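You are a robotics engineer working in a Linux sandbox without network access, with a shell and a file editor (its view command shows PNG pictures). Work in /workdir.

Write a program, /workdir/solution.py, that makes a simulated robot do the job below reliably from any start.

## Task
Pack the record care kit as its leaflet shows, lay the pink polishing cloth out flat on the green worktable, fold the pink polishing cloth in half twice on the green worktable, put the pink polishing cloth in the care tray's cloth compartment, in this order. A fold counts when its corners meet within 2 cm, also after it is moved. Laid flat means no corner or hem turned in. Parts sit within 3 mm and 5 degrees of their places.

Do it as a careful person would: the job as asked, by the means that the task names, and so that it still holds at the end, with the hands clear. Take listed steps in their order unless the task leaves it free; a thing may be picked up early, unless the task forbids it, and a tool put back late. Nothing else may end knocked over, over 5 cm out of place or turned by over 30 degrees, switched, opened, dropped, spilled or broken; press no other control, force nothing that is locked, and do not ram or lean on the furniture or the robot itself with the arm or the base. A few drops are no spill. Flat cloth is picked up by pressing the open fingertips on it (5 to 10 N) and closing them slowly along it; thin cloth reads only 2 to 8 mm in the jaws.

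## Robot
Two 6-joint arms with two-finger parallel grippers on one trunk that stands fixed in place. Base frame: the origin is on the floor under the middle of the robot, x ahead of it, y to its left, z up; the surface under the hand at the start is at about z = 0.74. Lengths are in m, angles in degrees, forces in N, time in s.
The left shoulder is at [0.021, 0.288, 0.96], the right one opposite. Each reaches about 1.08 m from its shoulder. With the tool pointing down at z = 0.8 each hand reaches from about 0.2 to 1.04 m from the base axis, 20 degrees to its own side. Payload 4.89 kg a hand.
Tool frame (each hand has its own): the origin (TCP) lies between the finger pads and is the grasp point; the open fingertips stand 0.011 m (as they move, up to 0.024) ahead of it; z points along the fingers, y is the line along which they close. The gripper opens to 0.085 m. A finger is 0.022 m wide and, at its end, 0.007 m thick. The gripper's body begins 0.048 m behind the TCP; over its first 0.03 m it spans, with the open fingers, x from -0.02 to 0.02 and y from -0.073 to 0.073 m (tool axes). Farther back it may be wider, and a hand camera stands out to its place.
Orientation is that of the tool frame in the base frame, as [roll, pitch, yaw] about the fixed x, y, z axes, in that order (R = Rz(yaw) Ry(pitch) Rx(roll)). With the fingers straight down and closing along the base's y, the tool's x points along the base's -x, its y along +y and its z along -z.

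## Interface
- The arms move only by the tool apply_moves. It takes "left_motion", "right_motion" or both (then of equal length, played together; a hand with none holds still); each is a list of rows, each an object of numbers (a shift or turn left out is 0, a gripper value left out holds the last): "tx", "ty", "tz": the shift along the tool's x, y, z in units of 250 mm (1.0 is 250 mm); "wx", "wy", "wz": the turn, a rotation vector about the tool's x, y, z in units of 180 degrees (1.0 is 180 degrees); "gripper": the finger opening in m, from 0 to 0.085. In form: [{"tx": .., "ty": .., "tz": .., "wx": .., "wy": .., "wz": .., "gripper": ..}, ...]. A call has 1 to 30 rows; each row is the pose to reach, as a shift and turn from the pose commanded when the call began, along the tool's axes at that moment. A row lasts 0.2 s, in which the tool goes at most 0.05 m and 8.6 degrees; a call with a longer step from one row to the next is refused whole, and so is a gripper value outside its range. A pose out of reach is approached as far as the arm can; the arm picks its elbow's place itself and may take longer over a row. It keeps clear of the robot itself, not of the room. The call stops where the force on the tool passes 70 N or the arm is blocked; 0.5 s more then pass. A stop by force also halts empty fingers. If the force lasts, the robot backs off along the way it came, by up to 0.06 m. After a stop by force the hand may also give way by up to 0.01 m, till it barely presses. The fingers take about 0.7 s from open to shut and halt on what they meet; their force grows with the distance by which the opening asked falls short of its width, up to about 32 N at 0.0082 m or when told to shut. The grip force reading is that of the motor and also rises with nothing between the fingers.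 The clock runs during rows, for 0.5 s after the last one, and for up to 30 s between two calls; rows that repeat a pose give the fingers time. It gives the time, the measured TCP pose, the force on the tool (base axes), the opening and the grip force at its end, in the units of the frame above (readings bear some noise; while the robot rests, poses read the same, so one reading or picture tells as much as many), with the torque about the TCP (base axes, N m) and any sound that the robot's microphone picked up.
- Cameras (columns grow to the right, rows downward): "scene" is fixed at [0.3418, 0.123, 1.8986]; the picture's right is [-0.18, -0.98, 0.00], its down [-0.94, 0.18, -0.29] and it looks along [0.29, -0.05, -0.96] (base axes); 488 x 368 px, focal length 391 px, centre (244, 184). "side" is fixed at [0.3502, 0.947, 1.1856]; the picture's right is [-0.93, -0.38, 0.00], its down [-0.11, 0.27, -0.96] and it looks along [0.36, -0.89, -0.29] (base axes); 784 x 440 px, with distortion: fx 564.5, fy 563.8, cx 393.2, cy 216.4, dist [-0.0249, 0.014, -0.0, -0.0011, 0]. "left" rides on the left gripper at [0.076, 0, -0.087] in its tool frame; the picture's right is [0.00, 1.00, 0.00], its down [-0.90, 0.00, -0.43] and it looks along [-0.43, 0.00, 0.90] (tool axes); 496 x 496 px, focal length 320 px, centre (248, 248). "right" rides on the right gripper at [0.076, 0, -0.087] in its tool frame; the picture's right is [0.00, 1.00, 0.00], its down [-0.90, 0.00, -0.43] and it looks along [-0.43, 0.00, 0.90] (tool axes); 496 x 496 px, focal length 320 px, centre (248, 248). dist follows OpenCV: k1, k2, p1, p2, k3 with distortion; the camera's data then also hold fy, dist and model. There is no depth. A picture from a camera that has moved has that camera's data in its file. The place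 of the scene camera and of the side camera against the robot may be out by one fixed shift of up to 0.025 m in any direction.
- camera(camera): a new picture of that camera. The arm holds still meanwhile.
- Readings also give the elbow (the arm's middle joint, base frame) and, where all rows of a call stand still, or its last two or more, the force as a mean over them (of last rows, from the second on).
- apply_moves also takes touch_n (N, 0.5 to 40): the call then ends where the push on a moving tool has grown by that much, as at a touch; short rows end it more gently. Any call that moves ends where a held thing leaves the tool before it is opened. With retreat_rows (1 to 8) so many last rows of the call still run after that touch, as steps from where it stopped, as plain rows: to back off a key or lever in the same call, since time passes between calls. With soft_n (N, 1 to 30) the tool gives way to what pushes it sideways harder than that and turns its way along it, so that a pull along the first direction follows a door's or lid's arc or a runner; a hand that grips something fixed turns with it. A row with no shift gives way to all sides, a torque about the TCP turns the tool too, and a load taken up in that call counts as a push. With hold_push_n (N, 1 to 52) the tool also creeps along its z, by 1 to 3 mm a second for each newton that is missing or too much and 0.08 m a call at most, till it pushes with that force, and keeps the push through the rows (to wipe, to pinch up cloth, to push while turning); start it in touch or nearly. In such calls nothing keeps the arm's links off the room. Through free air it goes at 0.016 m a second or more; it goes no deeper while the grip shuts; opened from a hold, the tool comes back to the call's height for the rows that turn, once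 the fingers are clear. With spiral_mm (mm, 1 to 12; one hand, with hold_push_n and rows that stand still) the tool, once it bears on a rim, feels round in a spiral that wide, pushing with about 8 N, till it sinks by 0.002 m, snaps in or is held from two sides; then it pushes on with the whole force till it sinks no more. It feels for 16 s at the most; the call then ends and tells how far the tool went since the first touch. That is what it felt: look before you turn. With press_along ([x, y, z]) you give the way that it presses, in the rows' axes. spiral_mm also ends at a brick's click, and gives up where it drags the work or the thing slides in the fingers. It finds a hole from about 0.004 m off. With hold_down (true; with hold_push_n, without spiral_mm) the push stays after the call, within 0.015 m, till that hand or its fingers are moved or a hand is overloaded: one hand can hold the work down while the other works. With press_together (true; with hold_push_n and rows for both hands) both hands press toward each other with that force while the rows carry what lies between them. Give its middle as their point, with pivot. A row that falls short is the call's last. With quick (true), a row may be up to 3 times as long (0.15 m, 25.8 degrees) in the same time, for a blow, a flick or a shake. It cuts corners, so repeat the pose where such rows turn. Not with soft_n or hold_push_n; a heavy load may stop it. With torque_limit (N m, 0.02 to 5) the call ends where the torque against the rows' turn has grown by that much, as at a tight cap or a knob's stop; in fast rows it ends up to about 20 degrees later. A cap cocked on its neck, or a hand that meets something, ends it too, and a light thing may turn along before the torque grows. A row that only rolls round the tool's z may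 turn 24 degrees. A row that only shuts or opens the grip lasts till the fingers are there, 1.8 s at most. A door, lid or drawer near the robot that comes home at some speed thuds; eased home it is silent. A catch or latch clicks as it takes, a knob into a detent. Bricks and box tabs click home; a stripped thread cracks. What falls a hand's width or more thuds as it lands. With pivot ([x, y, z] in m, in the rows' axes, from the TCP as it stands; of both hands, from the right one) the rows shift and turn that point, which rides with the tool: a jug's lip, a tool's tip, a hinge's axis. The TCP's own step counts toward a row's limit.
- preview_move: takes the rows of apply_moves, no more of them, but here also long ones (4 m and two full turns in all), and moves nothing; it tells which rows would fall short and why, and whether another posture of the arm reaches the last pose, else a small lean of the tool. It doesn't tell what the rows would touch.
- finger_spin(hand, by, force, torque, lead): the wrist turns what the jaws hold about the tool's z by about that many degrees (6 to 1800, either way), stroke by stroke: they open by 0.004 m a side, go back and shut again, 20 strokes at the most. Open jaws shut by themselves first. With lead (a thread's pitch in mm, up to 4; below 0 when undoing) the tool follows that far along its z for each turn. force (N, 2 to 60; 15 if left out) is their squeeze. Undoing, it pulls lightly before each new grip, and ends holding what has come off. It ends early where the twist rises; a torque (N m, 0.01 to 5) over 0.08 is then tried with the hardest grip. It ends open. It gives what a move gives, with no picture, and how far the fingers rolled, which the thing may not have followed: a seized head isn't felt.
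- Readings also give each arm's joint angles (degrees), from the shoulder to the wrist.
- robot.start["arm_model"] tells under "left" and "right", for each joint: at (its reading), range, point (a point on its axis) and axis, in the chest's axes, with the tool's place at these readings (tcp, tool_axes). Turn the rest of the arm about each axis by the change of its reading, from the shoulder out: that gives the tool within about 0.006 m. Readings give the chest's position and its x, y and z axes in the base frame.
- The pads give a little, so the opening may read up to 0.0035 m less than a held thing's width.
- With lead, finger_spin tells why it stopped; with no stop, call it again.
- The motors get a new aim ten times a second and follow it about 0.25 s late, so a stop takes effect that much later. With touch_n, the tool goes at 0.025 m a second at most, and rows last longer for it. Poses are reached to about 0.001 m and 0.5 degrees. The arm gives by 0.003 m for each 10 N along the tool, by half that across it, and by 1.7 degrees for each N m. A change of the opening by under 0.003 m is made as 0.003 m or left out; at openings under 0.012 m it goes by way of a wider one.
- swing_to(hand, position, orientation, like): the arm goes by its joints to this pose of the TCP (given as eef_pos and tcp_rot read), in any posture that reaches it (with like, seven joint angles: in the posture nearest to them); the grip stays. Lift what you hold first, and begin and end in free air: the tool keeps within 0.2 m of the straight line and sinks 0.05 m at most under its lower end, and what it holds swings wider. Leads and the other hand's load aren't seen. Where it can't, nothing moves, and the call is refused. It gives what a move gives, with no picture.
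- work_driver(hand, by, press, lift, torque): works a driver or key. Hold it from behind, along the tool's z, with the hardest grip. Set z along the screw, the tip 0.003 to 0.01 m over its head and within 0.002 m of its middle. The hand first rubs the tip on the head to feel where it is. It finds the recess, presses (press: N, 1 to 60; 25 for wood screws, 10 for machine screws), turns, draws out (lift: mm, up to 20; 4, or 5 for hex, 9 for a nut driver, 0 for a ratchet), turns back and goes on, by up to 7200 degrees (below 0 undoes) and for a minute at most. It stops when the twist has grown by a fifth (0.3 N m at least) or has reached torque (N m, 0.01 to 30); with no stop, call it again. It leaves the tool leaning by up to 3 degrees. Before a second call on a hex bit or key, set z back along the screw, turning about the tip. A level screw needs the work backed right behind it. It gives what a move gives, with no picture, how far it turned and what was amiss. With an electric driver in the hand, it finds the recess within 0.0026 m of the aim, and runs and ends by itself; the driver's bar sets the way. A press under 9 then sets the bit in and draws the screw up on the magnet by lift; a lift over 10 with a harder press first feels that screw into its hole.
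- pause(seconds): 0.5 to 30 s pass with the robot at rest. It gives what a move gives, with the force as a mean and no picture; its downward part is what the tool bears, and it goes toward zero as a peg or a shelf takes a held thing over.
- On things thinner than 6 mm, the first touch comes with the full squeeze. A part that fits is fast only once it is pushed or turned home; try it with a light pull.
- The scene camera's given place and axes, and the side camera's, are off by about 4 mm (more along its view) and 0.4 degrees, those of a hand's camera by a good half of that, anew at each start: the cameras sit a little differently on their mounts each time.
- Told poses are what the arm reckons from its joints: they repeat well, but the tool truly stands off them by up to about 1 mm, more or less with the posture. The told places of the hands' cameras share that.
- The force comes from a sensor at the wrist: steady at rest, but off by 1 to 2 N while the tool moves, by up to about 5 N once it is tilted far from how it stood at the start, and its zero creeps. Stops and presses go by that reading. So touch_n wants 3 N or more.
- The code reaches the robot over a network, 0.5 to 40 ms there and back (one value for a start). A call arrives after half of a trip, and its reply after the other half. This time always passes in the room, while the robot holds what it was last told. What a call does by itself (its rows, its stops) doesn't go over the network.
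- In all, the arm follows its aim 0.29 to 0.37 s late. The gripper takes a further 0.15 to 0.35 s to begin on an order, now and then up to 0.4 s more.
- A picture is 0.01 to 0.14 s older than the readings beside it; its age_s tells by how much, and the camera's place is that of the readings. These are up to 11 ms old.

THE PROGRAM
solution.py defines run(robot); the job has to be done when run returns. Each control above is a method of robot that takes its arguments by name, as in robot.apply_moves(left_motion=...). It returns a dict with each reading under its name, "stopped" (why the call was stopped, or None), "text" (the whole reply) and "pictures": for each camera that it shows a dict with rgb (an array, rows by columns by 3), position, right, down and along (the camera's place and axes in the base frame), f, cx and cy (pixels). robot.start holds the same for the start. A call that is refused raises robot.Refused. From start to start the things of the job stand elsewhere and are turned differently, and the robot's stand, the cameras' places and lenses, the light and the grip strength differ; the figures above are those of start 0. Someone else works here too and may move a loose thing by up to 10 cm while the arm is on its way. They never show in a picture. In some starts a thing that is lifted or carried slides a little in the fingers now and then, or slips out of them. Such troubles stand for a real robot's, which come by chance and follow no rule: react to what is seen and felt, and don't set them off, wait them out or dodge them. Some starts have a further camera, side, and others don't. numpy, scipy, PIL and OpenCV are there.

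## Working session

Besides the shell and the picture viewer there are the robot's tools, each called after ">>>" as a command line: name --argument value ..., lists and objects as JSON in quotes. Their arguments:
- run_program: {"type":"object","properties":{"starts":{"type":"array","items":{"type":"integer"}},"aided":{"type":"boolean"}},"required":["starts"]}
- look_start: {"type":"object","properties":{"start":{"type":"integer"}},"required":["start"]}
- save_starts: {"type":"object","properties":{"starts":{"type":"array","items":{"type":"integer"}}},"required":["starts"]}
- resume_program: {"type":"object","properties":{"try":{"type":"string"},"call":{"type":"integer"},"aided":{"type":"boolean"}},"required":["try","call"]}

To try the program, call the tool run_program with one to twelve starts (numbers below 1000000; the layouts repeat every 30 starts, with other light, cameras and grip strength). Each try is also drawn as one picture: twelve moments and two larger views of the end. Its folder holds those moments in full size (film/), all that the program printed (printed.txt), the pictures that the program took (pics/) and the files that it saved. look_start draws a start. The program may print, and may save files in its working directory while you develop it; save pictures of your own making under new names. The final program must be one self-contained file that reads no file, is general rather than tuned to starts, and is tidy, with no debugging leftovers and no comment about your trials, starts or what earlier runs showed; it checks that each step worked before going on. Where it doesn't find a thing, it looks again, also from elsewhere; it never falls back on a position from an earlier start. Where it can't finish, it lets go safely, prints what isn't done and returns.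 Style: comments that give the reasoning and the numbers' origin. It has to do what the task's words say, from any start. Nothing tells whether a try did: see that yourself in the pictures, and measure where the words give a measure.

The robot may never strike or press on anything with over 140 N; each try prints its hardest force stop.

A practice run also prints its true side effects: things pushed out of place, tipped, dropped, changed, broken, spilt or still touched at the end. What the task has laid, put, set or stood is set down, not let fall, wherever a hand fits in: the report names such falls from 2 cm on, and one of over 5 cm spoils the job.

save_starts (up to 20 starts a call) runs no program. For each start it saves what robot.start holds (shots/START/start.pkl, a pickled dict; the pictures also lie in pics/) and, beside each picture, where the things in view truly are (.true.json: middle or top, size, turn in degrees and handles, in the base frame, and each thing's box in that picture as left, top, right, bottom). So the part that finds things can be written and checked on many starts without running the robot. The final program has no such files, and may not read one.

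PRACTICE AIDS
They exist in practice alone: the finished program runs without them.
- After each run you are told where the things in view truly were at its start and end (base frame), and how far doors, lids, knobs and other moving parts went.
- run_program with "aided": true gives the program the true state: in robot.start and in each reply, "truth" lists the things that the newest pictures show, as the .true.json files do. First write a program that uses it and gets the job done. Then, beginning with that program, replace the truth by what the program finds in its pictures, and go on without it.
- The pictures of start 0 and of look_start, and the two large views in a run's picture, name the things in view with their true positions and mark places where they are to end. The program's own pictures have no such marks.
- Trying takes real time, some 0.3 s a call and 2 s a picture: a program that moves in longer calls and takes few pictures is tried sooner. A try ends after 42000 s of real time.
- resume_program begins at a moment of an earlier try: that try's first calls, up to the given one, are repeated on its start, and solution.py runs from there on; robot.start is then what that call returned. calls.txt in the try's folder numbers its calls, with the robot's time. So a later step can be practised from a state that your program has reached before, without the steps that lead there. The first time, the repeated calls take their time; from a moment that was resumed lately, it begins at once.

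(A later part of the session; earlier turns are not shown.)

```bash
cd /workdir && cat src/64_flatten.py && sed -n '/^class Plan/,/^def \|^class [A-OQ-Z]/p' src/20_view.py && grep -n "def overlook" -A14 src/*.py
```

```text
# ------------------------------------------------------------------------------------------------
# Laying the cloth flat
# ------------------------------------------------------------------------------------------------

# A corner pinch's distance behind the tip, and its opening. Astride the corner, the fingers stand on the
# table and buckle up all that lies between them. On top of it, they gather the upper layer alone.
ASTRIDE, ON_TOP = (0.013, 0.060), (0.028, 0.046)
HANG_Z = TABLE_Z + 0.34             # from here the cloth hangs free, whichever points are held
HEM_APART = CLOTH_SIDE - 0.022       # the fingertips' distance with a hem just straight between them
# The hands' heights and ways as they lay the spread cloth down, one pair a row. They start briskly, so that the
# lower corners swing back before they land and aren't run over; they end slowly, so that the cloth isn't thrown.
SWEEP = ((0.225, 0.085), (0.175, 0.165), (0.125, 0.215), (0.100, 0.242), (0.075, 0.266), (0.050, 0.287),
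         (0.025, 0.304), (0.006, 0.317), (0.006, 0.330))
FLATTEN_ROUNDS = 36

# For each hand its pinches and its final yaw, and the way in which the hands move as they lay the cloth down.
Spread = collections.namedtuple("Spread", "pinches yaws way")


def lies_flat(cloth, share=0.955):
    """Whether the outline has that share of the cloth's area, its sides' length and four square corners.

    Ripples take up to 5 % off the area, a hem turned in by a finger's width 8 %. A corner turned in
    leaves two blunt ones, and hems that are rolled toward a corner make it pointed.
    """
    square = [corner.tip for corner in cloth.corners() if 60 < corner.angle < 110]
    return (cloth.area > share * CLOTH_SIDE ** 2 and cloth.sides().min() > (share - 0.005) * CLOTH_SIDE
            and all(any(dist(tip, point) < 0.008 for tip in square) for point in cloth.quad()))


class Flattener(ClothHands):
    """Opens the cloth by hanging it from two corners and dragging it down onto the table."""

    def __init__(self, bench):
        super().__init__(bench)
        self.tried = []             # places where the hands have just been; other corners go before these
        self.untouched = True       # whether the cloth still lies as it was found
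        self.stuck = False          # whether the last spreading opened the cloth no further

    @property
    def landing(self):
        """Where a corner is drawn to: the spot's corner nearest to the right arm."""
        return self.spot - [0.10, 0.09]

    def worth(self, corner):
        return corner.chance * 0.4 ** sum(dist(corner.tip, point) < 0.04 for point in self.tried)

    def facing(self, corner):
        return unit(self.landing - corner.tip) @ corner.out

    def pairs(self, cloth, corners):
        """Pairs of corners with their worth as the two ends of a hem, best first."""
        rated = []
        for a, b in itertools.combinations(corners, 2):
            apart = dist(a.tip, b.tip) / CLOTH_SIDE
            # A hem in sight is no longer than the cloth's side; hung by a diagonal, the cloth stays doubled.
            fit = 0.04 if apart > 1.06 else apart ** 1.5 * (1.0 if cloth.between(a, b) < 1.07 * CLOTH_SIDE else 0.15)
            if apart > 0.35:
                rated.append((self.worth(a) * self.worth(b) * fit, a, b))
        return sorted(rated, key=lambda entry: -entry[0])

    def pinches_for(self, hand, corner, yaw):
        ways = (ON_TOP, ASTRIDE) if self.stuck and corner.angle > 75 else (ASTRIDE, ON_TOP)
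        fingers = [corner.tip - 0.016 * corner.out + side * left_of(corner.out) for side in (-0.035, 0.035)]
        return self.pinches(hand, yaw, [(corner.tip - depth * corner.out, opening) for depth, opening in ways],
                            ground=max(map(self.ground_at, fingers)))

    def hanging(self, way, apart, yaws, z):
        """Both hands' poses over the end of the spot from which the cloth is laid that way."""
        middle = self.spot + 0.015 * AHEAD - way * (CLOTH_SIDE / 2 + 0.055)
        return {hand: self.reaching(hand, level(middle + SIDES[hand] * apart / 2, z), yaws[hand]) for hand in HANDS}

    def plan_spread(self, cloth, **corners):
        """How to spread the cloth by these two corners, or None if the arms can't take them."""
        across = corners["left"].tip - corners["right"].tip
        apart, heading = np.linalg.norm(across), bearing(across)
        # The wrists meet unless the right hand is well beside the left arm, or far behind the left hand.
        beside = heading - bearing(corners["left"].tip - self.arms.axis["left"])
        if heading > 120 or apart < np.interp(beside, (25, 40, 65), (0.235, 0.20, 0.14), left=1):
            return None
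        # The cloth stays on the side of the hem where it lies now, so that its corners aren't turned over.
        way = AHEAD * np.sign((cloth.points.mean(0) - corners["right"].tip) @ left_of(across))
        pinches, yaws = {}, {}
        for hand, side in SIDES.items():
            corner = corners[hand]
            turn = 90 - heading + wrap(bearing(way + side) - bearing(corner.out) - 90 + heading)
            for yaw in self.yaws_for(hand, corner.tip, bearing(-corner.out), self.spot + CLOTH_SIDE / 2 * side, turn):
                camera_between = toward(yaw) @ unit(across) * side[1] > 0.3
                if not pinches.get(hand) and (apart > 0.21 or not camera_between):
                    pinches[hand], yaws[hand] = self.pinches_for(hand, corner, yaw), yaw + turn
            if not pinches.get(hand) or self.ground_at(corner.tip) > TABLE_Z:
                return None
        return Spread(pinches, yaws, way)

    def spread(self, pinches, yaws, way):
        """Lift two corners, draw them apart till the cloth is taut, and lay it down; tell whether that went well."""
        def apart():
            return dist(*map(self.tip, HANDS))

        taut_z, laid = TABLE_Z + CLOTH_SIDE + 0.03, False
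        if not self.take(**pinches):
            self.tried += [pinches[hand][0].frame[:2, 3] for hand in HANDS if not self.holds(hand)]
        elif self.lift(HANDS, 0.12) and self.arms.move(**self.hanging(way, apart() - 0.01, yaws, HANG_Z)):
            taut = not self.arms.move(step=0.005, options={"touch_n": 3}, **self.hanging(way, HEM_APART, yaws, HANG_Z))
            laid = (self.holds(*HANDS) and self.arms.move(**self.hanging(way, apart() - 0.005 * taut, yaws, taut_z))
                    and self.drape(HANDS, way, SWEEP, step=0.13, turn=20.0, settle=1, options={"quick": True}))
        if laid:
            self.unpinch(HANDS, 0.050)
            self.place, self.tried = self.spot, [self.tip(hand)[:2] for hand in HANDS]
        # If one hand has lost its corner on the way, the other lays the cloth out alone.
        holding = [hand for hand in HANDS if self.holds(hand)]
        if len(holding) == 1 and self.tip(holding[0])[2] > TABLE_Z + 0.05:
            self.let_go(OTHER[holding[0]])
            self.arms.move(**{OTHER[holding[0]]: at_height(self.arms.aim[OTHER[holding[0]]], SAFE_Z + 0.1)})
            self.aside(OTHER[holding[0]])
            self.draw(holding[0], self.yaw(holding[0]), hang=True)
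        else:
            self.let_go(*HANDS)
        return laid

    def slack_way(self, cloth):
        """The direction, toward the spot, of that middle line which ripples have shortened more."""
        way = min(map(cloth.axis, (AHEAD, LEFT)), key=lambda out: (cloth.edge(out) - cloth.edge(-out)) @ out)
        return way if way @ (self.spot - cloth.middle) > 0 else -way

    def smooth(self, cloth, way, length=0.035):
        """Drag the cloth on under the open fingertips, by the middle of the hem that faces that way.

        A hem sags between the hands that hold its ends, and that leaves a ridge behind it.
        """
        out = cloth.axis(way)
        hem = cloth.edge(out) - 0.005 * out
        for hand in sorted(HANDS, key=lambda hand: abs(dist(hem, self.arms.axis[hand]) - 0.65)):
            ends = self.pinches(hand, wrap(bearing(out), 180), [(hem, WIDE_OPEN), (hem + length * out, WIDE_OPEN)])
            if ends and self.approach(**{hand: ends[0]}) and self.set_down(**{hand: ends[0]}):
                self.press([hand], LIGHT_PRESS)
                self.arms.move(step=0.007, options={"sprung": True},
                               **{hand: shifted(self.arms.aim[hand], level(length * out))})
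                self.lift([hand], 0.03)
                return

    def draw(self, hand, yaw, hang):
        """Bring the held corner to the landing with the rest trailing behind, low or after hanging it free."""
        start = self.spot + [0.12, 0.11 if hand == "left" else -0.02] if hang else self.tip(hand)[:2]
        way = unit(self.landing - start)
        path = [shifted(self.arms.aim[hand], 0.06 * UP), self.reaching(hand, level(start, HANG_Z), yaw)] if hang else []
        path += [self.reaching(hand, level(self.landing - back * way, TABLE_Z + z), yaw)
                 for back, z in ((0.03, 0.02), (0.0, 0.006))]
        if self.arms.move(step=0.035, **{hand: path}):
            self.place, self.tried = self.landing - 0.13 * way, [self.landing]
        else:
            self.tried.append(start)
        self.let_go(hand)

    def pull(self, corner):
        """Draw one corner to where the right hand has room for it; tell whether a hand could get at it.

        Dragged outward over the table, the cloth unrolls. A corner that faces elsewhere would be dragged
        over the heap, so then the cloth is hung up and laid down afresh.
        """
        away = self.landing - corner.tip
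        hang = np.linalg.norm(away) < 0.08 or self.facing(corner) < -0.45 or self.ground_at(corner.tip) > TABLE_Z
        turn = wrap(bearing(-AHEAD - LEFT if hang else away) - bearing(corner.out))
        for hand in HANDS:
            for yaw in self.yaws_for(hand, corner.tip, bearing(-corner.out), self.landing, turn):
                pinches = self.pinches_for(hand, corner, yaw)
                if not pinches:
                    continue
                if self.take(**{hand: pinches}):
                    self.draw(hand, yaw + turn, hang)
                else:
                    self.tried.append(corner.tip)
                    self.let_go(hand)
                return True
        return False

    def choose_spread(self, cloth, pulled):
        """The plan for the best pair of corners that the arms can take. After a pull any fair pair will do."""
        pairs = self.pairs(cloth, cloth.corners())
        plans = (self.plan_spread(cloth, left=left, right=right) for worth, a, b in pairs
                 if worth >= (0.15 if pulled else 0.4) * pairs[0][0] for left, right in ((a, b), (b, a)))
        return next(filter(None, plans), None)

    def pull_best(self, cloth):
        """Pull the most promising corner that a hand can get at, or else the middle of a side.

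        A cloth that was let fall lies in pleats along the heap's length; drawn across them, it opens most.
        """
        corners = sorted(cloth.corners(), key=lambda corner: -self.worth(corner) * (1.3 + self.facing(corner)))
        if self.untouched:
            corners, self.untouched = [cloth.prong(self.landing)] + corners, False
        blunt = [Corner(cloth.edge(out), out, 180, 0.0, 0.0) for out in (-AHEAD, LEFT, -LEFT, AHEAD)]
        if not any(map(self.pull, corners + blunt)):
            raise GiveUp("no hand gets at the cloth")

    def lay_flat(self):
        """Work at the cloth till it lies flat, and return its outline."""
        share, misses, last, laid_toward = 0.0, 0, None, None
        for round_number in range(FLATTEN_ROUNDS):
            cloth = self.see()
            # Much handling leaves creases that don't lie down again, so a little more is allowed for them.
            if lies_flat(cloth, np.interp(round_number, (5, 14), (0.955, 0.93))):
                return cloth
            before, share = share, cloth.area / CLOTH_SIDE ** 2
            self.stuck = not self.stuck and share < 1.1 * before < 0.7
            # Hands and fingers need 25 mm of bare table round a corner, so an open cloth is kept off the board.
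            crowding = self.spot[1] - CLOTH_SIDE / 2 - cloth.points[:, 1].min()
            if last == "spread" and share > 0.82 or last == "pull" and share > 0.88:
                self.smooth(cloth, laid_toward if last == "spread" else self.slack_way(cloth))
                last = "smooth"
                continue
            if last != "shift" and share > 0.6 and 0.012 < crowding < 0.07:
                self.smooth(cloth, LEFT, crowding + 0.015)
                last = "shift"
                continue
            # A heap hides its hems, so it is drawn out first; so is a cloth that twice wouldn't be spread.
            pulled = last in ("pull", "shift")
            plan = self.choose_spread(cloth, pulled) if misses < 2 and (pulled or share > 0.45) else None
            if plan is None:
                self.pull_best(cloth)
                misses, last = 0, "pull"
            elif self.spread(*plan):
                misses, last, laid_toward = 0, "spread", plan.way
            else:
                misses, last = misses + 1, "miss"
        raise GiveUp("the cloth could not be laid flat")


class Plan:
    """A level grid on the table, for pictures straightened to a view from above."""

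    def __init__(self, low, high, cell):
        self.low, self.cell = np.array(low, float), cell
        self.shape = tuple(np.ceil((np.array(high) - self.low) / cell).astype(int))
        self.points = self.place(np.moveaxis(np.indices(self.shape), 0, -1))

    def place(self, index):
        return self.low + np.asarray(index) * self.cell

    def index(self, points):
        return (np.asarray(points)[..., :2] - self.low) / self.cell

    def read(self, image, points):
        return View.sample(image.astype(np.float32), self.index(points)[..., ::-1])

    def straighten(self, view, image, z):
        """The image as it falls on the plane at height z, and where the view covers that plane."""
        pixels = view.project(np.dstack([self.points, np.full(self.shape, z)]))
        return view.sample(image, pixels), view.sees(pixels)


src/50_bench.py:10:def overlook(point, height, yaw=0.0, lean=12.0):
src/50_bench.py-11-    """A tool pose whose camera is that high over the table and has the point clear of the fingers."""
src/50_bench.py-12-    frame = tool(np.zeros(3), yaw, lean * toward(yaw))
src/50_bench.py-13-    eye = np.array([*(np.asarray(point)[:2] - 0.03 * height * toward(yaw)), TABLE_Z + height])
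src/50_bench.py-14-    return shifted(frame, eye - apply(frame, CAMERA_IN_TOOL[:3, 3]))
src/50_bench.py-15-
src/50_bench.py-16-
src/50_bench.py-17-@functools.lru_cache(maxsize=None)
src/50_bench.py-18-def hand_points(opening):
src/50_bench.py-19-    """Points over the gripper, its camera and the wrist, for clearance checks; the first 60 are on a fingertip."""
src/50_bench.py-20-    weights = np.array([np.prod(np.where(list(itertools.product((0, 1), repeat=3)), mix, 1 - np.array(mix)), 1)
src/50_bench.py-21-                        for mix in itertools.product((0, 0.33, 0.67, 1), (0, 0.25, 0.5, 0.75, 1), (0, 0.5, 1))])
src/50_bench.py-22-    camera = [(x, y, z) for z in (-0.072, -0.125) for x in (0.04, 0.10) for y in (-0.028, 0.028)]
src/50_bench.py-23-    wrist = [(x, y, z) for z in (-0.16, -0.30) for x in (-0.06, 0.06) for y in (-0.06, 0.06)]
src/50_bench.py-24-    return np.vstack([weights @ block for block in [*hand_blocks(opening), np.array(camera), np.array(wrist)]])
```

```bash
cd /workdir; wc -l src/*.py; cat dev/k6.py; cat dev/build.sh
```

```text
    94 src/00_head.py
   151 src/10_arms.py
    55 src/18_colour.py
   157 src/20_view.py
    36 src/25_kit.py
   124 src/30_shape.py
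    30 src/32_parts.py
    32 src/40_fit.py
    94 src/42_tray.py
   185 src/44_search.py
   163 src/50_bench.py
   358 src/55_pack.py
   137 src/60_outline.py
   275 src/62_hands.py
   228 src/64_flatten.py
   190 src/66_fold.py
    34 src/90_run.py
  2343 total
LIMIT[0] = 800
STOW_REACH = 0.043
OVER_THE_RIM = OVER_THE_RIM[:-1] + ((STOW_REACH, POCKET_FLOOR + 0.006),)
def moved(tag, S, u, out):
    T = look_truth()[0][ORDER]; SPY[0].camera('left')
    log('R', tag, 'out', f0((T - S)[:, :2] @ out), 'al', f0((T - S)[:, :2] @ u), 'gaps %.1f %.1f' % tuple(1000 * F_[0].arms.gap(h) for h in HANDS))
F_ = []; E = {}
def fold_once(self, cloth):
    outs = {hand: cloth.axis(side) for hand, side in SIDES.items()}
    heading, way = bearing(outs["left"]), toward(STRIP_HEADING - 90)
    points = {hand: cloth.edge(out) - 0.010 * out + E[hand] * left_of(outs['left']) for hand, out in outs.items()}
    if self.take(**{hand: self.pinches(hand, heading, [(points[hand], opening) for opening in FOLD_OPENINGS]) for hand in HANDS}):
        self.lay_doubled(heading, STRIP_HEADING, way, self.spot + 0.05 * way, HALF_HANG, drag=0.075)
    self.let_go(*HANDS)
Folder.fold_once = fold_once; trace(Folder, 'fold_once', enter=True)
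def flat_and_strip(f):
    for _ in range(2):
        cloth = f.lay_flat()
        f.fold_once(cloth); cloth = f.see((0.34, 0.42, 0.48), TABLE_Z + 0.002)
        S = strip_order(-left_of(cloth.axis(LEFT)))[0]
        if max(dist(S[0], S[1]), dist(S[2], S[3])) < 24 and cloth.spans()[1] > 0.24 or _os.environ.get('NOPACK'): return cloth
        rec_strip('badstrip', -left_of(cloth.axis(LEFT)))
    raise GiveUp('no strip')
def hem_side(view, origin, u, out):
    pink = ndimage.binary_opening(pink_in(view), iterations=1)
    P = view.on_plane(np.argwhere(pink)[:, ::-1], TABLE_Z + 0.003)[:, :2] - origin
    a, b = P[np.hypot(*P.T) < 0.17] @ u, P[np.hypot(*P.T) < 0.17] @ out
    hem = np.mean([b[abs(a - at) < 0.008].max() for at in (-0.055, 0.055)])
    near, far = (a[np.argmax(b + sign * a)] for sign in (-1, 1))
    return np.array([hem, (far + near) / 2, (far - near) / 2])
def arch(f, cloth):
    global EDGE_PINCHES
    out = cloth.axis(LEFT); u = AX[0] = -left_of(out); heading, way = bearing(out), left_of(out); F_[:] = [f]; arms = f.arms
    S = strip_order(u)[0]
    over = np.clip(((S[1] - S[0] + S[2] - S[3])[:2] @ out) / 2000, 0, 0.016)
    force = RNG.choice([0, 20]); v = 0.010; lean = 12 if force else 18; s = 0.052; depth = 0.003 + over; drag = 0.07; up = 0.024 if force else 0.034; splay = 8
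    EDGE_PINCHES = RNG.choice([((0.006, 0.040), (0.012, 0.050)), ((0.014, 0.050), (0.015, 0.060))])
    log('R arch force', force, 'over %.0f' % (1000 * over), 'stow', EDGE_PINCHES[0], 'spans', (1000 * cloth.spans()).round())
    top = cloth.edge(-out) + v * out; hem = cloth.edge(out) - depth * out
    first = f.pinches('right', heading, [(top, 0.046)], (4 - splay) * out)[0]
    wait = f.pinches('left', heading - 180, [(hem + 0.012 * out, WIDE_OPEN)])[0]
    f.approach(left=wait, right=first)
    before = hem_side(f.bench.look('left'), hem, u, out)
    f.set_down(right=first); _pi(f, ['right'], firmly=True)
    arms.move(step=0.008, turn=5, settle=1, right=with_tip(level(top, TABLE_Z + up), f.yaw('right'), (4 - splay - lean) * out))
    after = hem_side(f.bench.look('left'), hem, u, out); moved('raised', S, u, out); side()
    shift, along, pre = (after - before) * [1, 1, -1]
    opening = np.clip(2 * (s - pre - 0.0035), 0.046, WIDE_OPEN) if force else 0.075
    s = opening / 2 + pre + 0.0035 if force else 0.056
    log('R seen', f0(1000 * before), '|', f0(1000 * after), 'open %.0f s %.0f' % (1000 * opening, 1000 * s))
    base = hem + shift * out + along * u
    left = f.pinches('left', heading - 180, [(base, opening)])[0]
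    arms.move(left=shifted(left.frame, 0.07 * UP), grip={'left': opening})
    apart, higher = dist(top, hem) - 0.002, s - 0.018
    count = 6
    if force:
        f.set_down(left=left); SPY[0].camera('left'); f.press(['left'], force)
        goal = with_tip(level(base - apart * out, TABLE_Z + 0.004 + higher), f.yaw('right'), -splay * out)
    else:
        arms.move(left=shifted(left.frame, 0.008 * UP), step=0.02, settle=1); SPY[0].camera('left')
        goal = with_tip(level(base - apart * out, TABLE_Z + 0.008 + higher), f.yaw('right'), (-splay - 10) * out)
    gaps = np.linspace(arms.gap('left'), 0, count + 1)
    steps = [None] + list(gaps[1:] * (gaps[1:] > 0.012)) + [None] * 3
    lefts = [shifted(arms.aim['left'], (0.8 if force else 1.0) * (fingertip(gap) - fingertip(gaps[0])) * UP) for gap in np.pad(np.maximum(gaps, 0.006), (1, 2), 'edge')]
    rights = [arms.aim['right']] * 2 + arms.line('right', arms.aim['right'], goal, count) + [goal] * 2
    arms.play({'left': lefts, 'right': rights}, {'left': steps}, sprung=True)
    log('R closed', arms.reply['stopped'], '%.1f' % (1000 * arms.gap('left')), 'F %.0f' % arms.force('left')[2])
    if arms.reply['stopped']: arms.move(right=goal, grip={'left': 0.0}, settle=3)
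    if force: f.lift(HANDS, 0.010)
    else: arms.set_grip(left=0.0)
    moved('clamped', S, u, out); side()
    if not f.holds(*HANDS): f.let_go(*HANDS); return
    if not force:
        T = look_truth()[0][ORDER]; s = np.clip(((S[0] - T[0] + T[3] - S[3])[:2] @ u) / 2000 - 0.003, 0.025, 0.065); higher = s - 0.018; log('R s %.0f' % (1000 * s))
    hang = CLOTH_SIDE / 2 - s; yaws = {h: f.yaw(h) for h in HANDS}; lead = 33
    def both(point, phi):
        plate = np.cos(np.radians(phi)) * UP + np.sin(np.radians(phi)) * level(way)
        return {'left': f.reaching('left', point, yaws['left'], phi * way), 'right': f.reaching('right', point - level(apart * out) + higher * plate, yaws['right'], phi * way - splay * out)}
    def go(poses, **k): return arms.move(**k, **{h: [p[h] for p in poses] for h in HANDS})
    end = f.spot + (0.075 - higher) * way + apart / 2 * out; start = end - (hang + drag) * way; here = f.tip('left')[:2]
    go([both(level(here, TABLE_Z + hang + 0.015), 0)], step=0.025, settle=1); SPY[0].camera('left'); side(); rec('plumb')
    go([both(level(start, TABLE_Z + hang + 0.02), lead)], step=0.03, settle=1)
    go([both(level(start + run * way, TABLE_Z + z), lead) for z, run in trailing(hang, drag, 0.008)[::2]] + [both(level(end, TABLE_Z + 0.008), lead)], step=0.03, settle=1); SPY[0].camera('left'); rec('laid')
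    arms.set_grip(left=0.022); arms.move(step=0.02, left=[shifted(arms.aim['left'], level(0.035 * out, 0.004)), shifted(arms.aim['left'], level(0.07 * out, 0.04))])
    arms.move(step=0.015, right=[f.reaching('right', level(end - apart * out + (higher * np.sin(np.radians(a)) + x) * way, TABLE_Z + 0.006 + higher * np.cos(np.radians(a))), yaws['right'], lead * way - splay * out) for a, x in ((60, 0.002), (90, 0.006))])
    f.place = end - 0.06 * out
    f.let_go('right')
    cloth = f.see((0.34, 0.42), TABLE_Z + 0.004)
    if rec('free', cloth=cloth) < 26:
        ok = f.put_away(cloth); rec('stowed %s' % ok)
def body(r, f):
    E['left'], E['right'] = 0.0, 0.0
    cloth = flat_and_strip(f); SPY[0].tag = 'fold_twice'
    u = -left_of(cloth.axis(LEFT)); rec_strip('strip', u)
    arch(f, cloth)
run = guarded(body)
#!/bin/bash
cd /workdir; cat $(ls src/*.py | grep -v 90_run) dev/shim.py dev/trace.py "$@" > solution.py
```

```bash
cd /workdir; cat src/66_fold.py src/90_run.py
```

```text
# ------------------------------------------------------------------------------------------------
# Folding and stowing the cloth
# ------------------------------------------------------------------------------------------------

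FOLD_OPENINGS = (0.046, 0.054, 0.040)   # narrower jaws raise no pleat, much wider ones a flat-topped one
STRIP_OPENINGS = [0.047, 0.050]         # the pleat has to be so high that its inner layer reaches the pads
STRIP_HEADING = 15                      # nearer to straight ahead, the two wrists would meet
HALF_HANG = 0.113                       # how far half the cloth hangs below the fingertips, less the pleat
LEAD = 30                               # the hands' lean into the way they go as they lay a fold down
EDGE_PINCHES = ((0.012, 0.050), (0.015, 0.060))
STOW_REACH = 0.036                      # the held place ends this far beyond the compartment's middle
RUN_UP = 0.17                           # from this far before that middle the cloth is drawn straight in
OVER_THE_RIM = ((-0.15, TRAY_TOP + 0.022), (-0.10, TRAY_TOP + 0.029), (-0.03, TRAY_TOP + 0.022),
                (0.015, TRAY_TOP), (STOW_REACH, POCKET_FLOOR + 0.006))
TWO_PLEATS = 0.00305
FOLD_TRIES = 5


def lies_folded(cloth, length):
    """Whether the outline is that of a neat fold, half the cloth's side wide and that long.

    A fold's bulge and the blur add some 5 mm to each span; layers that miss each other add their offset.
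    """
    excess = cloth.spans() - [CLOTH_SIDE / 2, length]
    return (excess.min() > -0.015 and excess.max() < 0.018 and cloth.sides().min() > CLOTH_SIDE / 2 - 0.018
            and cloth.area > 0.9 * length * CLOTH_SIDE / 2)


class Folder(Flattener):
    """Folds the flat cloth twice and lays it into the tray."""

    def lay_doubled(self, heading, new_heading, way, end, hang, drag):
        """Lift the cloth by the two ends of the fold to be, turn it, and lay it down with that fold at `end`.

        Its halves hang alike, so their corners meet without being aimed at. They flare by some 25 mm, which
        the lean and the drag take out of the half that comes to lie underneath.
        """
        tips = np.array([self.tip(hand)[:2] for hand in HANDS])
        middle, start, tracks = tips.mean(0), end - (hang + drag) * way, {}
        for hand, side in SIDES.items():
            tracks[hand] = []
            for share in np.linspace(0, 1, 6):
                turn = share * (new_heading - heading)
                point = middle + share * (start - middle) + side[1] * dist(*tips) / 2 * toward(heading + turn)
                tracks[hand].append(self.reaching(hand, level(point, TABLE_Z + hang + 0.022),
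                                                  self.yaw(hand) + turn, self.lean(hand) + share * LEAD * way))
        self.place = end - 0.06 * way
        if self.arms.move(step=0.03, settle=2, **tracks):
            self.drape(HANDS, way, trailing(hang, drag), LEAD)

    def fold_once(self, cloth):
        """Double the cloth from the middles of its side hems, into a strip that points at the robot."""
        outs = {hand: cloth.axis(side) for hand, side in SIDES.items()}
        heading, way = bearing(outs["left"]), toward(STRIP_HEADING - 90)
        points = {hand: cloth.edge(out) - 0.010 * out for hand, out in outs.items()}
        if self.take(**{hand: self.pinches(hand, heading, [(points[hand], opening) for opening in FOLD_OPENINGS])
                        for hand in HANDS}):
            self.lay_doubled(heading, STRIP_HEADING, way, self.spot + 0.05 * way, HALF_HANG, drag=0.075)
        self.let_go(*HANDS)

    def bite_again(self, hand, pinch):
        """Set the pleat down, open astride it and gather as much again, while the other hand keeps its hold."""
        self.lift(HANDS, -0.007)
        self.arms.play({hand: [self.arms.aim[hand]] * 4}, {hand: pinch.opening})
        self.arms.play({hand: [shifted(pinch.frame, 0.003 * UP)] * 2})
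        self.close([hand], firmly=True)
        self.lift([OTHER[hand]], 0.007)

    def fold_twice(self, cloth):
        """Double the strip from the middles of its long sides: its fold on the right, its hems on the left.

        The pads overhang the edges, so that both layers rise. The right hand leans off to leave the wrists room.
        """
        out = cloth.axis(LEFT)
        heading, way = bearing(out), left_of(out)
        hems, fold = cloth.edge(out) - 0.006 * out, cloth.edge(-out) + 0.009 * out
        left = self.pinches("left", heading - 180, [(hems, opening) for opening in STRIP_OPENINGS])
        right = self.pinches("right", heading, [(fold, opening) for opening in STRIP_OPENINGS], -5 * out)
        if self.take({"firmly": True}, left=left, right=right):
            # At the hems nothing ties the lower layer to the upper one, and a low pleat of it can spring out.
            if self.arms.gap("left") < TWO_PLEATS:
                self.bite_again("left", left[-1])
            if self.holds(*HANDS):
                self.lay_doubled(heading, heading, way, self.spot + 0.075 * way, HALF_HANG, drag=0.125)
        self.let_go(*HANDS)

    @property
    def bay(self):
        return apply(self.bench.tray, [CLOTH_BAY[0], 0, 0])[:2]

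    def way_in(self):
        """Points on the table that the cloth is drawn past, and the way along which it then enters the tray."""
        to_foam = unit(self.bench.tray[:2, 3] - self.bay)
        if to_foam @ LEFT < 0:
            return [self.bay - RUN_UP * to_foam], to_foam
        # The compartment is at the tray's other end. The cloth goes along behind the tray, and a little
        # too far, since what trails cuts the corner.
        way = left_of(to_foam)
        return [self.bay - (RUN_UP + 0.02) * way + ahead * to_foam for ahead in (0.46, -0.24)], way

    def plan_stowing(self, edge, out, way):
        """A hand that can take the cloth at this edge and end in the compartment, its pinches and its yaw."""
        turn, end = wrap(bearing(way) - bearing(out)), self.bay + STOW_REACH * way
        for hand in ("right", "left"):
            for yaw in self.yaws_for(hand, edge, bearing(out) + 90, end, turn):
                # The hand leans so that one finger stands on the table and the other on the four layers.
                pinches = self.pinches(hand, yaw, [(edge - depth * out, opening) for depth, opening in EDGE_PINCHES],
                                       5 * out)
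                released = with_tip(level(end + 0.012 * way, POCKET_FLOOR + 0.006), yaw + turn)
                if pinches and self.is_clear(hand, released, 0.030):
                    return hand, pinches, yaw
        return None

    def stow(self, cloth):
        """Take the folded cloth by its second fold, which wraps all its layers, and draw it over the rim.

        Its loose corners stay on the ground, one on the other; hanging free they would part.
        """
        out = cloth.axis(-AHEAD)
        points, way = self.way_in()
        plan = self.plan_stowing(cloth.edge(out), out, way)
        if plan is None:
            return
        hand, pinches, yaw = plan
        if self.take({"drift": -out}, **{hand: pinches}):
            held = self.tip(hand)[:2]
            legs = list(zip([held] + points, points))
            turns = [np.clip(wrap(bearing(goal - start) - bearing(out)), -60, 120) for start, goal in legs]
            # It is first turned on the spot, so that it is never pushed.
            radius = dist(held, cloth.middle)
            path = [self.reaching(hand, level(held + radius * (toward(bearing(out) + turn) - out), TABLE_Z + 0.02), yaw + turn)
                    for turn in np.linspace(0, turns[0], 5)[1:]]
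            legs[0] = tip_of(path[-1])[:2], points[0]
            path += [self.reaching(hand, level(start + share * (goal - start), TABLE_Z + 0.035), yaw + turn)
                     for (start, goal), turn in zip(legs, turns) for share in (0.3, 0.7)]
            yaw += wrap(bearing(way) - bearing(out))
            path += [self.reaching(hand, level(self.bay + run * way, z), yaw) for run, z in OVER_THE_RIM]
            if self.arms.move(step=0.022, **{hand: path[:-3]}):
                self.midway(hand)
                if self.arms.move(step=0.018, settle=1, **{hand: path[-3:]}):
                    self.midway(hand)
                    # The hand moves on as it opens, so that the rear finger doesn't push the upper layer back.
                    self.arms.play({hand: [shifted(self.arms.aim[hand], level(run * way))
                                           for run in (0, 0.004, 0.008, 0.012, 0.012)]},
                                   {hand: [0.016, 0.023, 0.030, None, None]})
                    self.place = self.bay
        self.let_go(hand)

    def midway(self, hand):
        pass

    def fold(self, cloth):
        """Fold the flat cloth twice; returns its outline, or None if a fold isn't neat."""
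        for step, length, z in ((self.fold_once, CLOTH_SIDE, 0.002), (self.fold_twice, CLOTH_SIDE / 2, 0.004)):
            before = cloth.area
            for _ in range(3):
                step(cloth)
                cloth = self.see((0.34, 0.42, 0.48), TABLE_Z + z)
                if cloth.area < 0.95 * before:      # else the hands missed it, and it lies as it did
                    break
            if not lies_folded(cloth, length):
                return None
        return cloth

    def put_away(self, cloth):
        """Stow the folded cloth, and tell whether it then lies in its compartment, still folded."""
        for _ in range(3):
            self.bench.track_tray([self.view_of(self.bench.tray[:2, 3], 0.36)])
            self.stow(cloth)
            cloth = self.see((0.30, 0.40), POCKET_FLOOR + 0.004)
            if self.ground_at(cloth.middle) > TABLE_Z:
                break
            cloth = Outline.find(cloth.view, TABLE_Z + 0.004)
            if not lies_folded(cloth, CLOTH_SIDE / 2):
                return False
        self.bench.track_tray([self.view_of(self.bench.tray[:2, 3], 0.36)])
        points = apply(inverse(self.bench.tray), np.insert(cloth.points, 2, 0, axis=1)) - [CLOTH_BAY[0], 0, 0]
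        # Laying it down leaves a wave or two in it, so its outline is less even than on the table.
        return outside(CLOTH_BAY[1], points).max() < 0.002 and abs(cloth.spans() - CLOTH_SIDE / 2).max() < 0.027

    def finish(self):
        """Lay flat, fold and stow; whatever goes amiss on the way, the cloth is laid flat again."""
        self.survey()
        for _ in range(FOLD_TRIES):
            cloth = self.fold(self.lay_flat())
            if cloth and self.put_away(cloth):
                return
        raise GiveUp("the cloth does not lie neatly folded in its compartment")


# ------------------------------------------------------------------------------------------------
# The job
# ------------------------------------------------------------------------------------------------

def stand_clear(packer, folder):
    """Set down whatever is held, and take both hands up."""
    if packer.part is not None and packer.holding():
        try:
            packer.set_down()
        except GiveUp:
            # With no free place for it, the part goes down where the hand is.
            packer.arms.move(right=at_height(packer.arms.aim["right"], TABLE_Z), step=0.005, options={"touch_n": 4})
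            packer.let_go(packer.width + RELEASE)
    holding = [hand for hand in HANDS if folder.holds(hand)]
    if holding and folder.bare is not None:
        folder.let_go(*holding)
    folder.rise()


def run(robot):
    bench = Bench(robot)
    packer, folder = Packer(bench), Folder(bench)
    undone = ["packing the kit", "laying the cloth flat, folding it and stowing it"]
    try:
        bench.take_stock()
        packer.pack_all()
        undone.pop(0)
        folder.finish()
        undone = ["the last check of the kit"]
        packer.pack_all()
        print("The kit is packed, and the cloth lies folded twice in its compartment.")
    except (GiveUp, robot.Refused) as trouble:
        print(f"Stopped, because {trouble}. Not done: {'; '.join(undone)}.")
    stand_clear(packer, folder)
```

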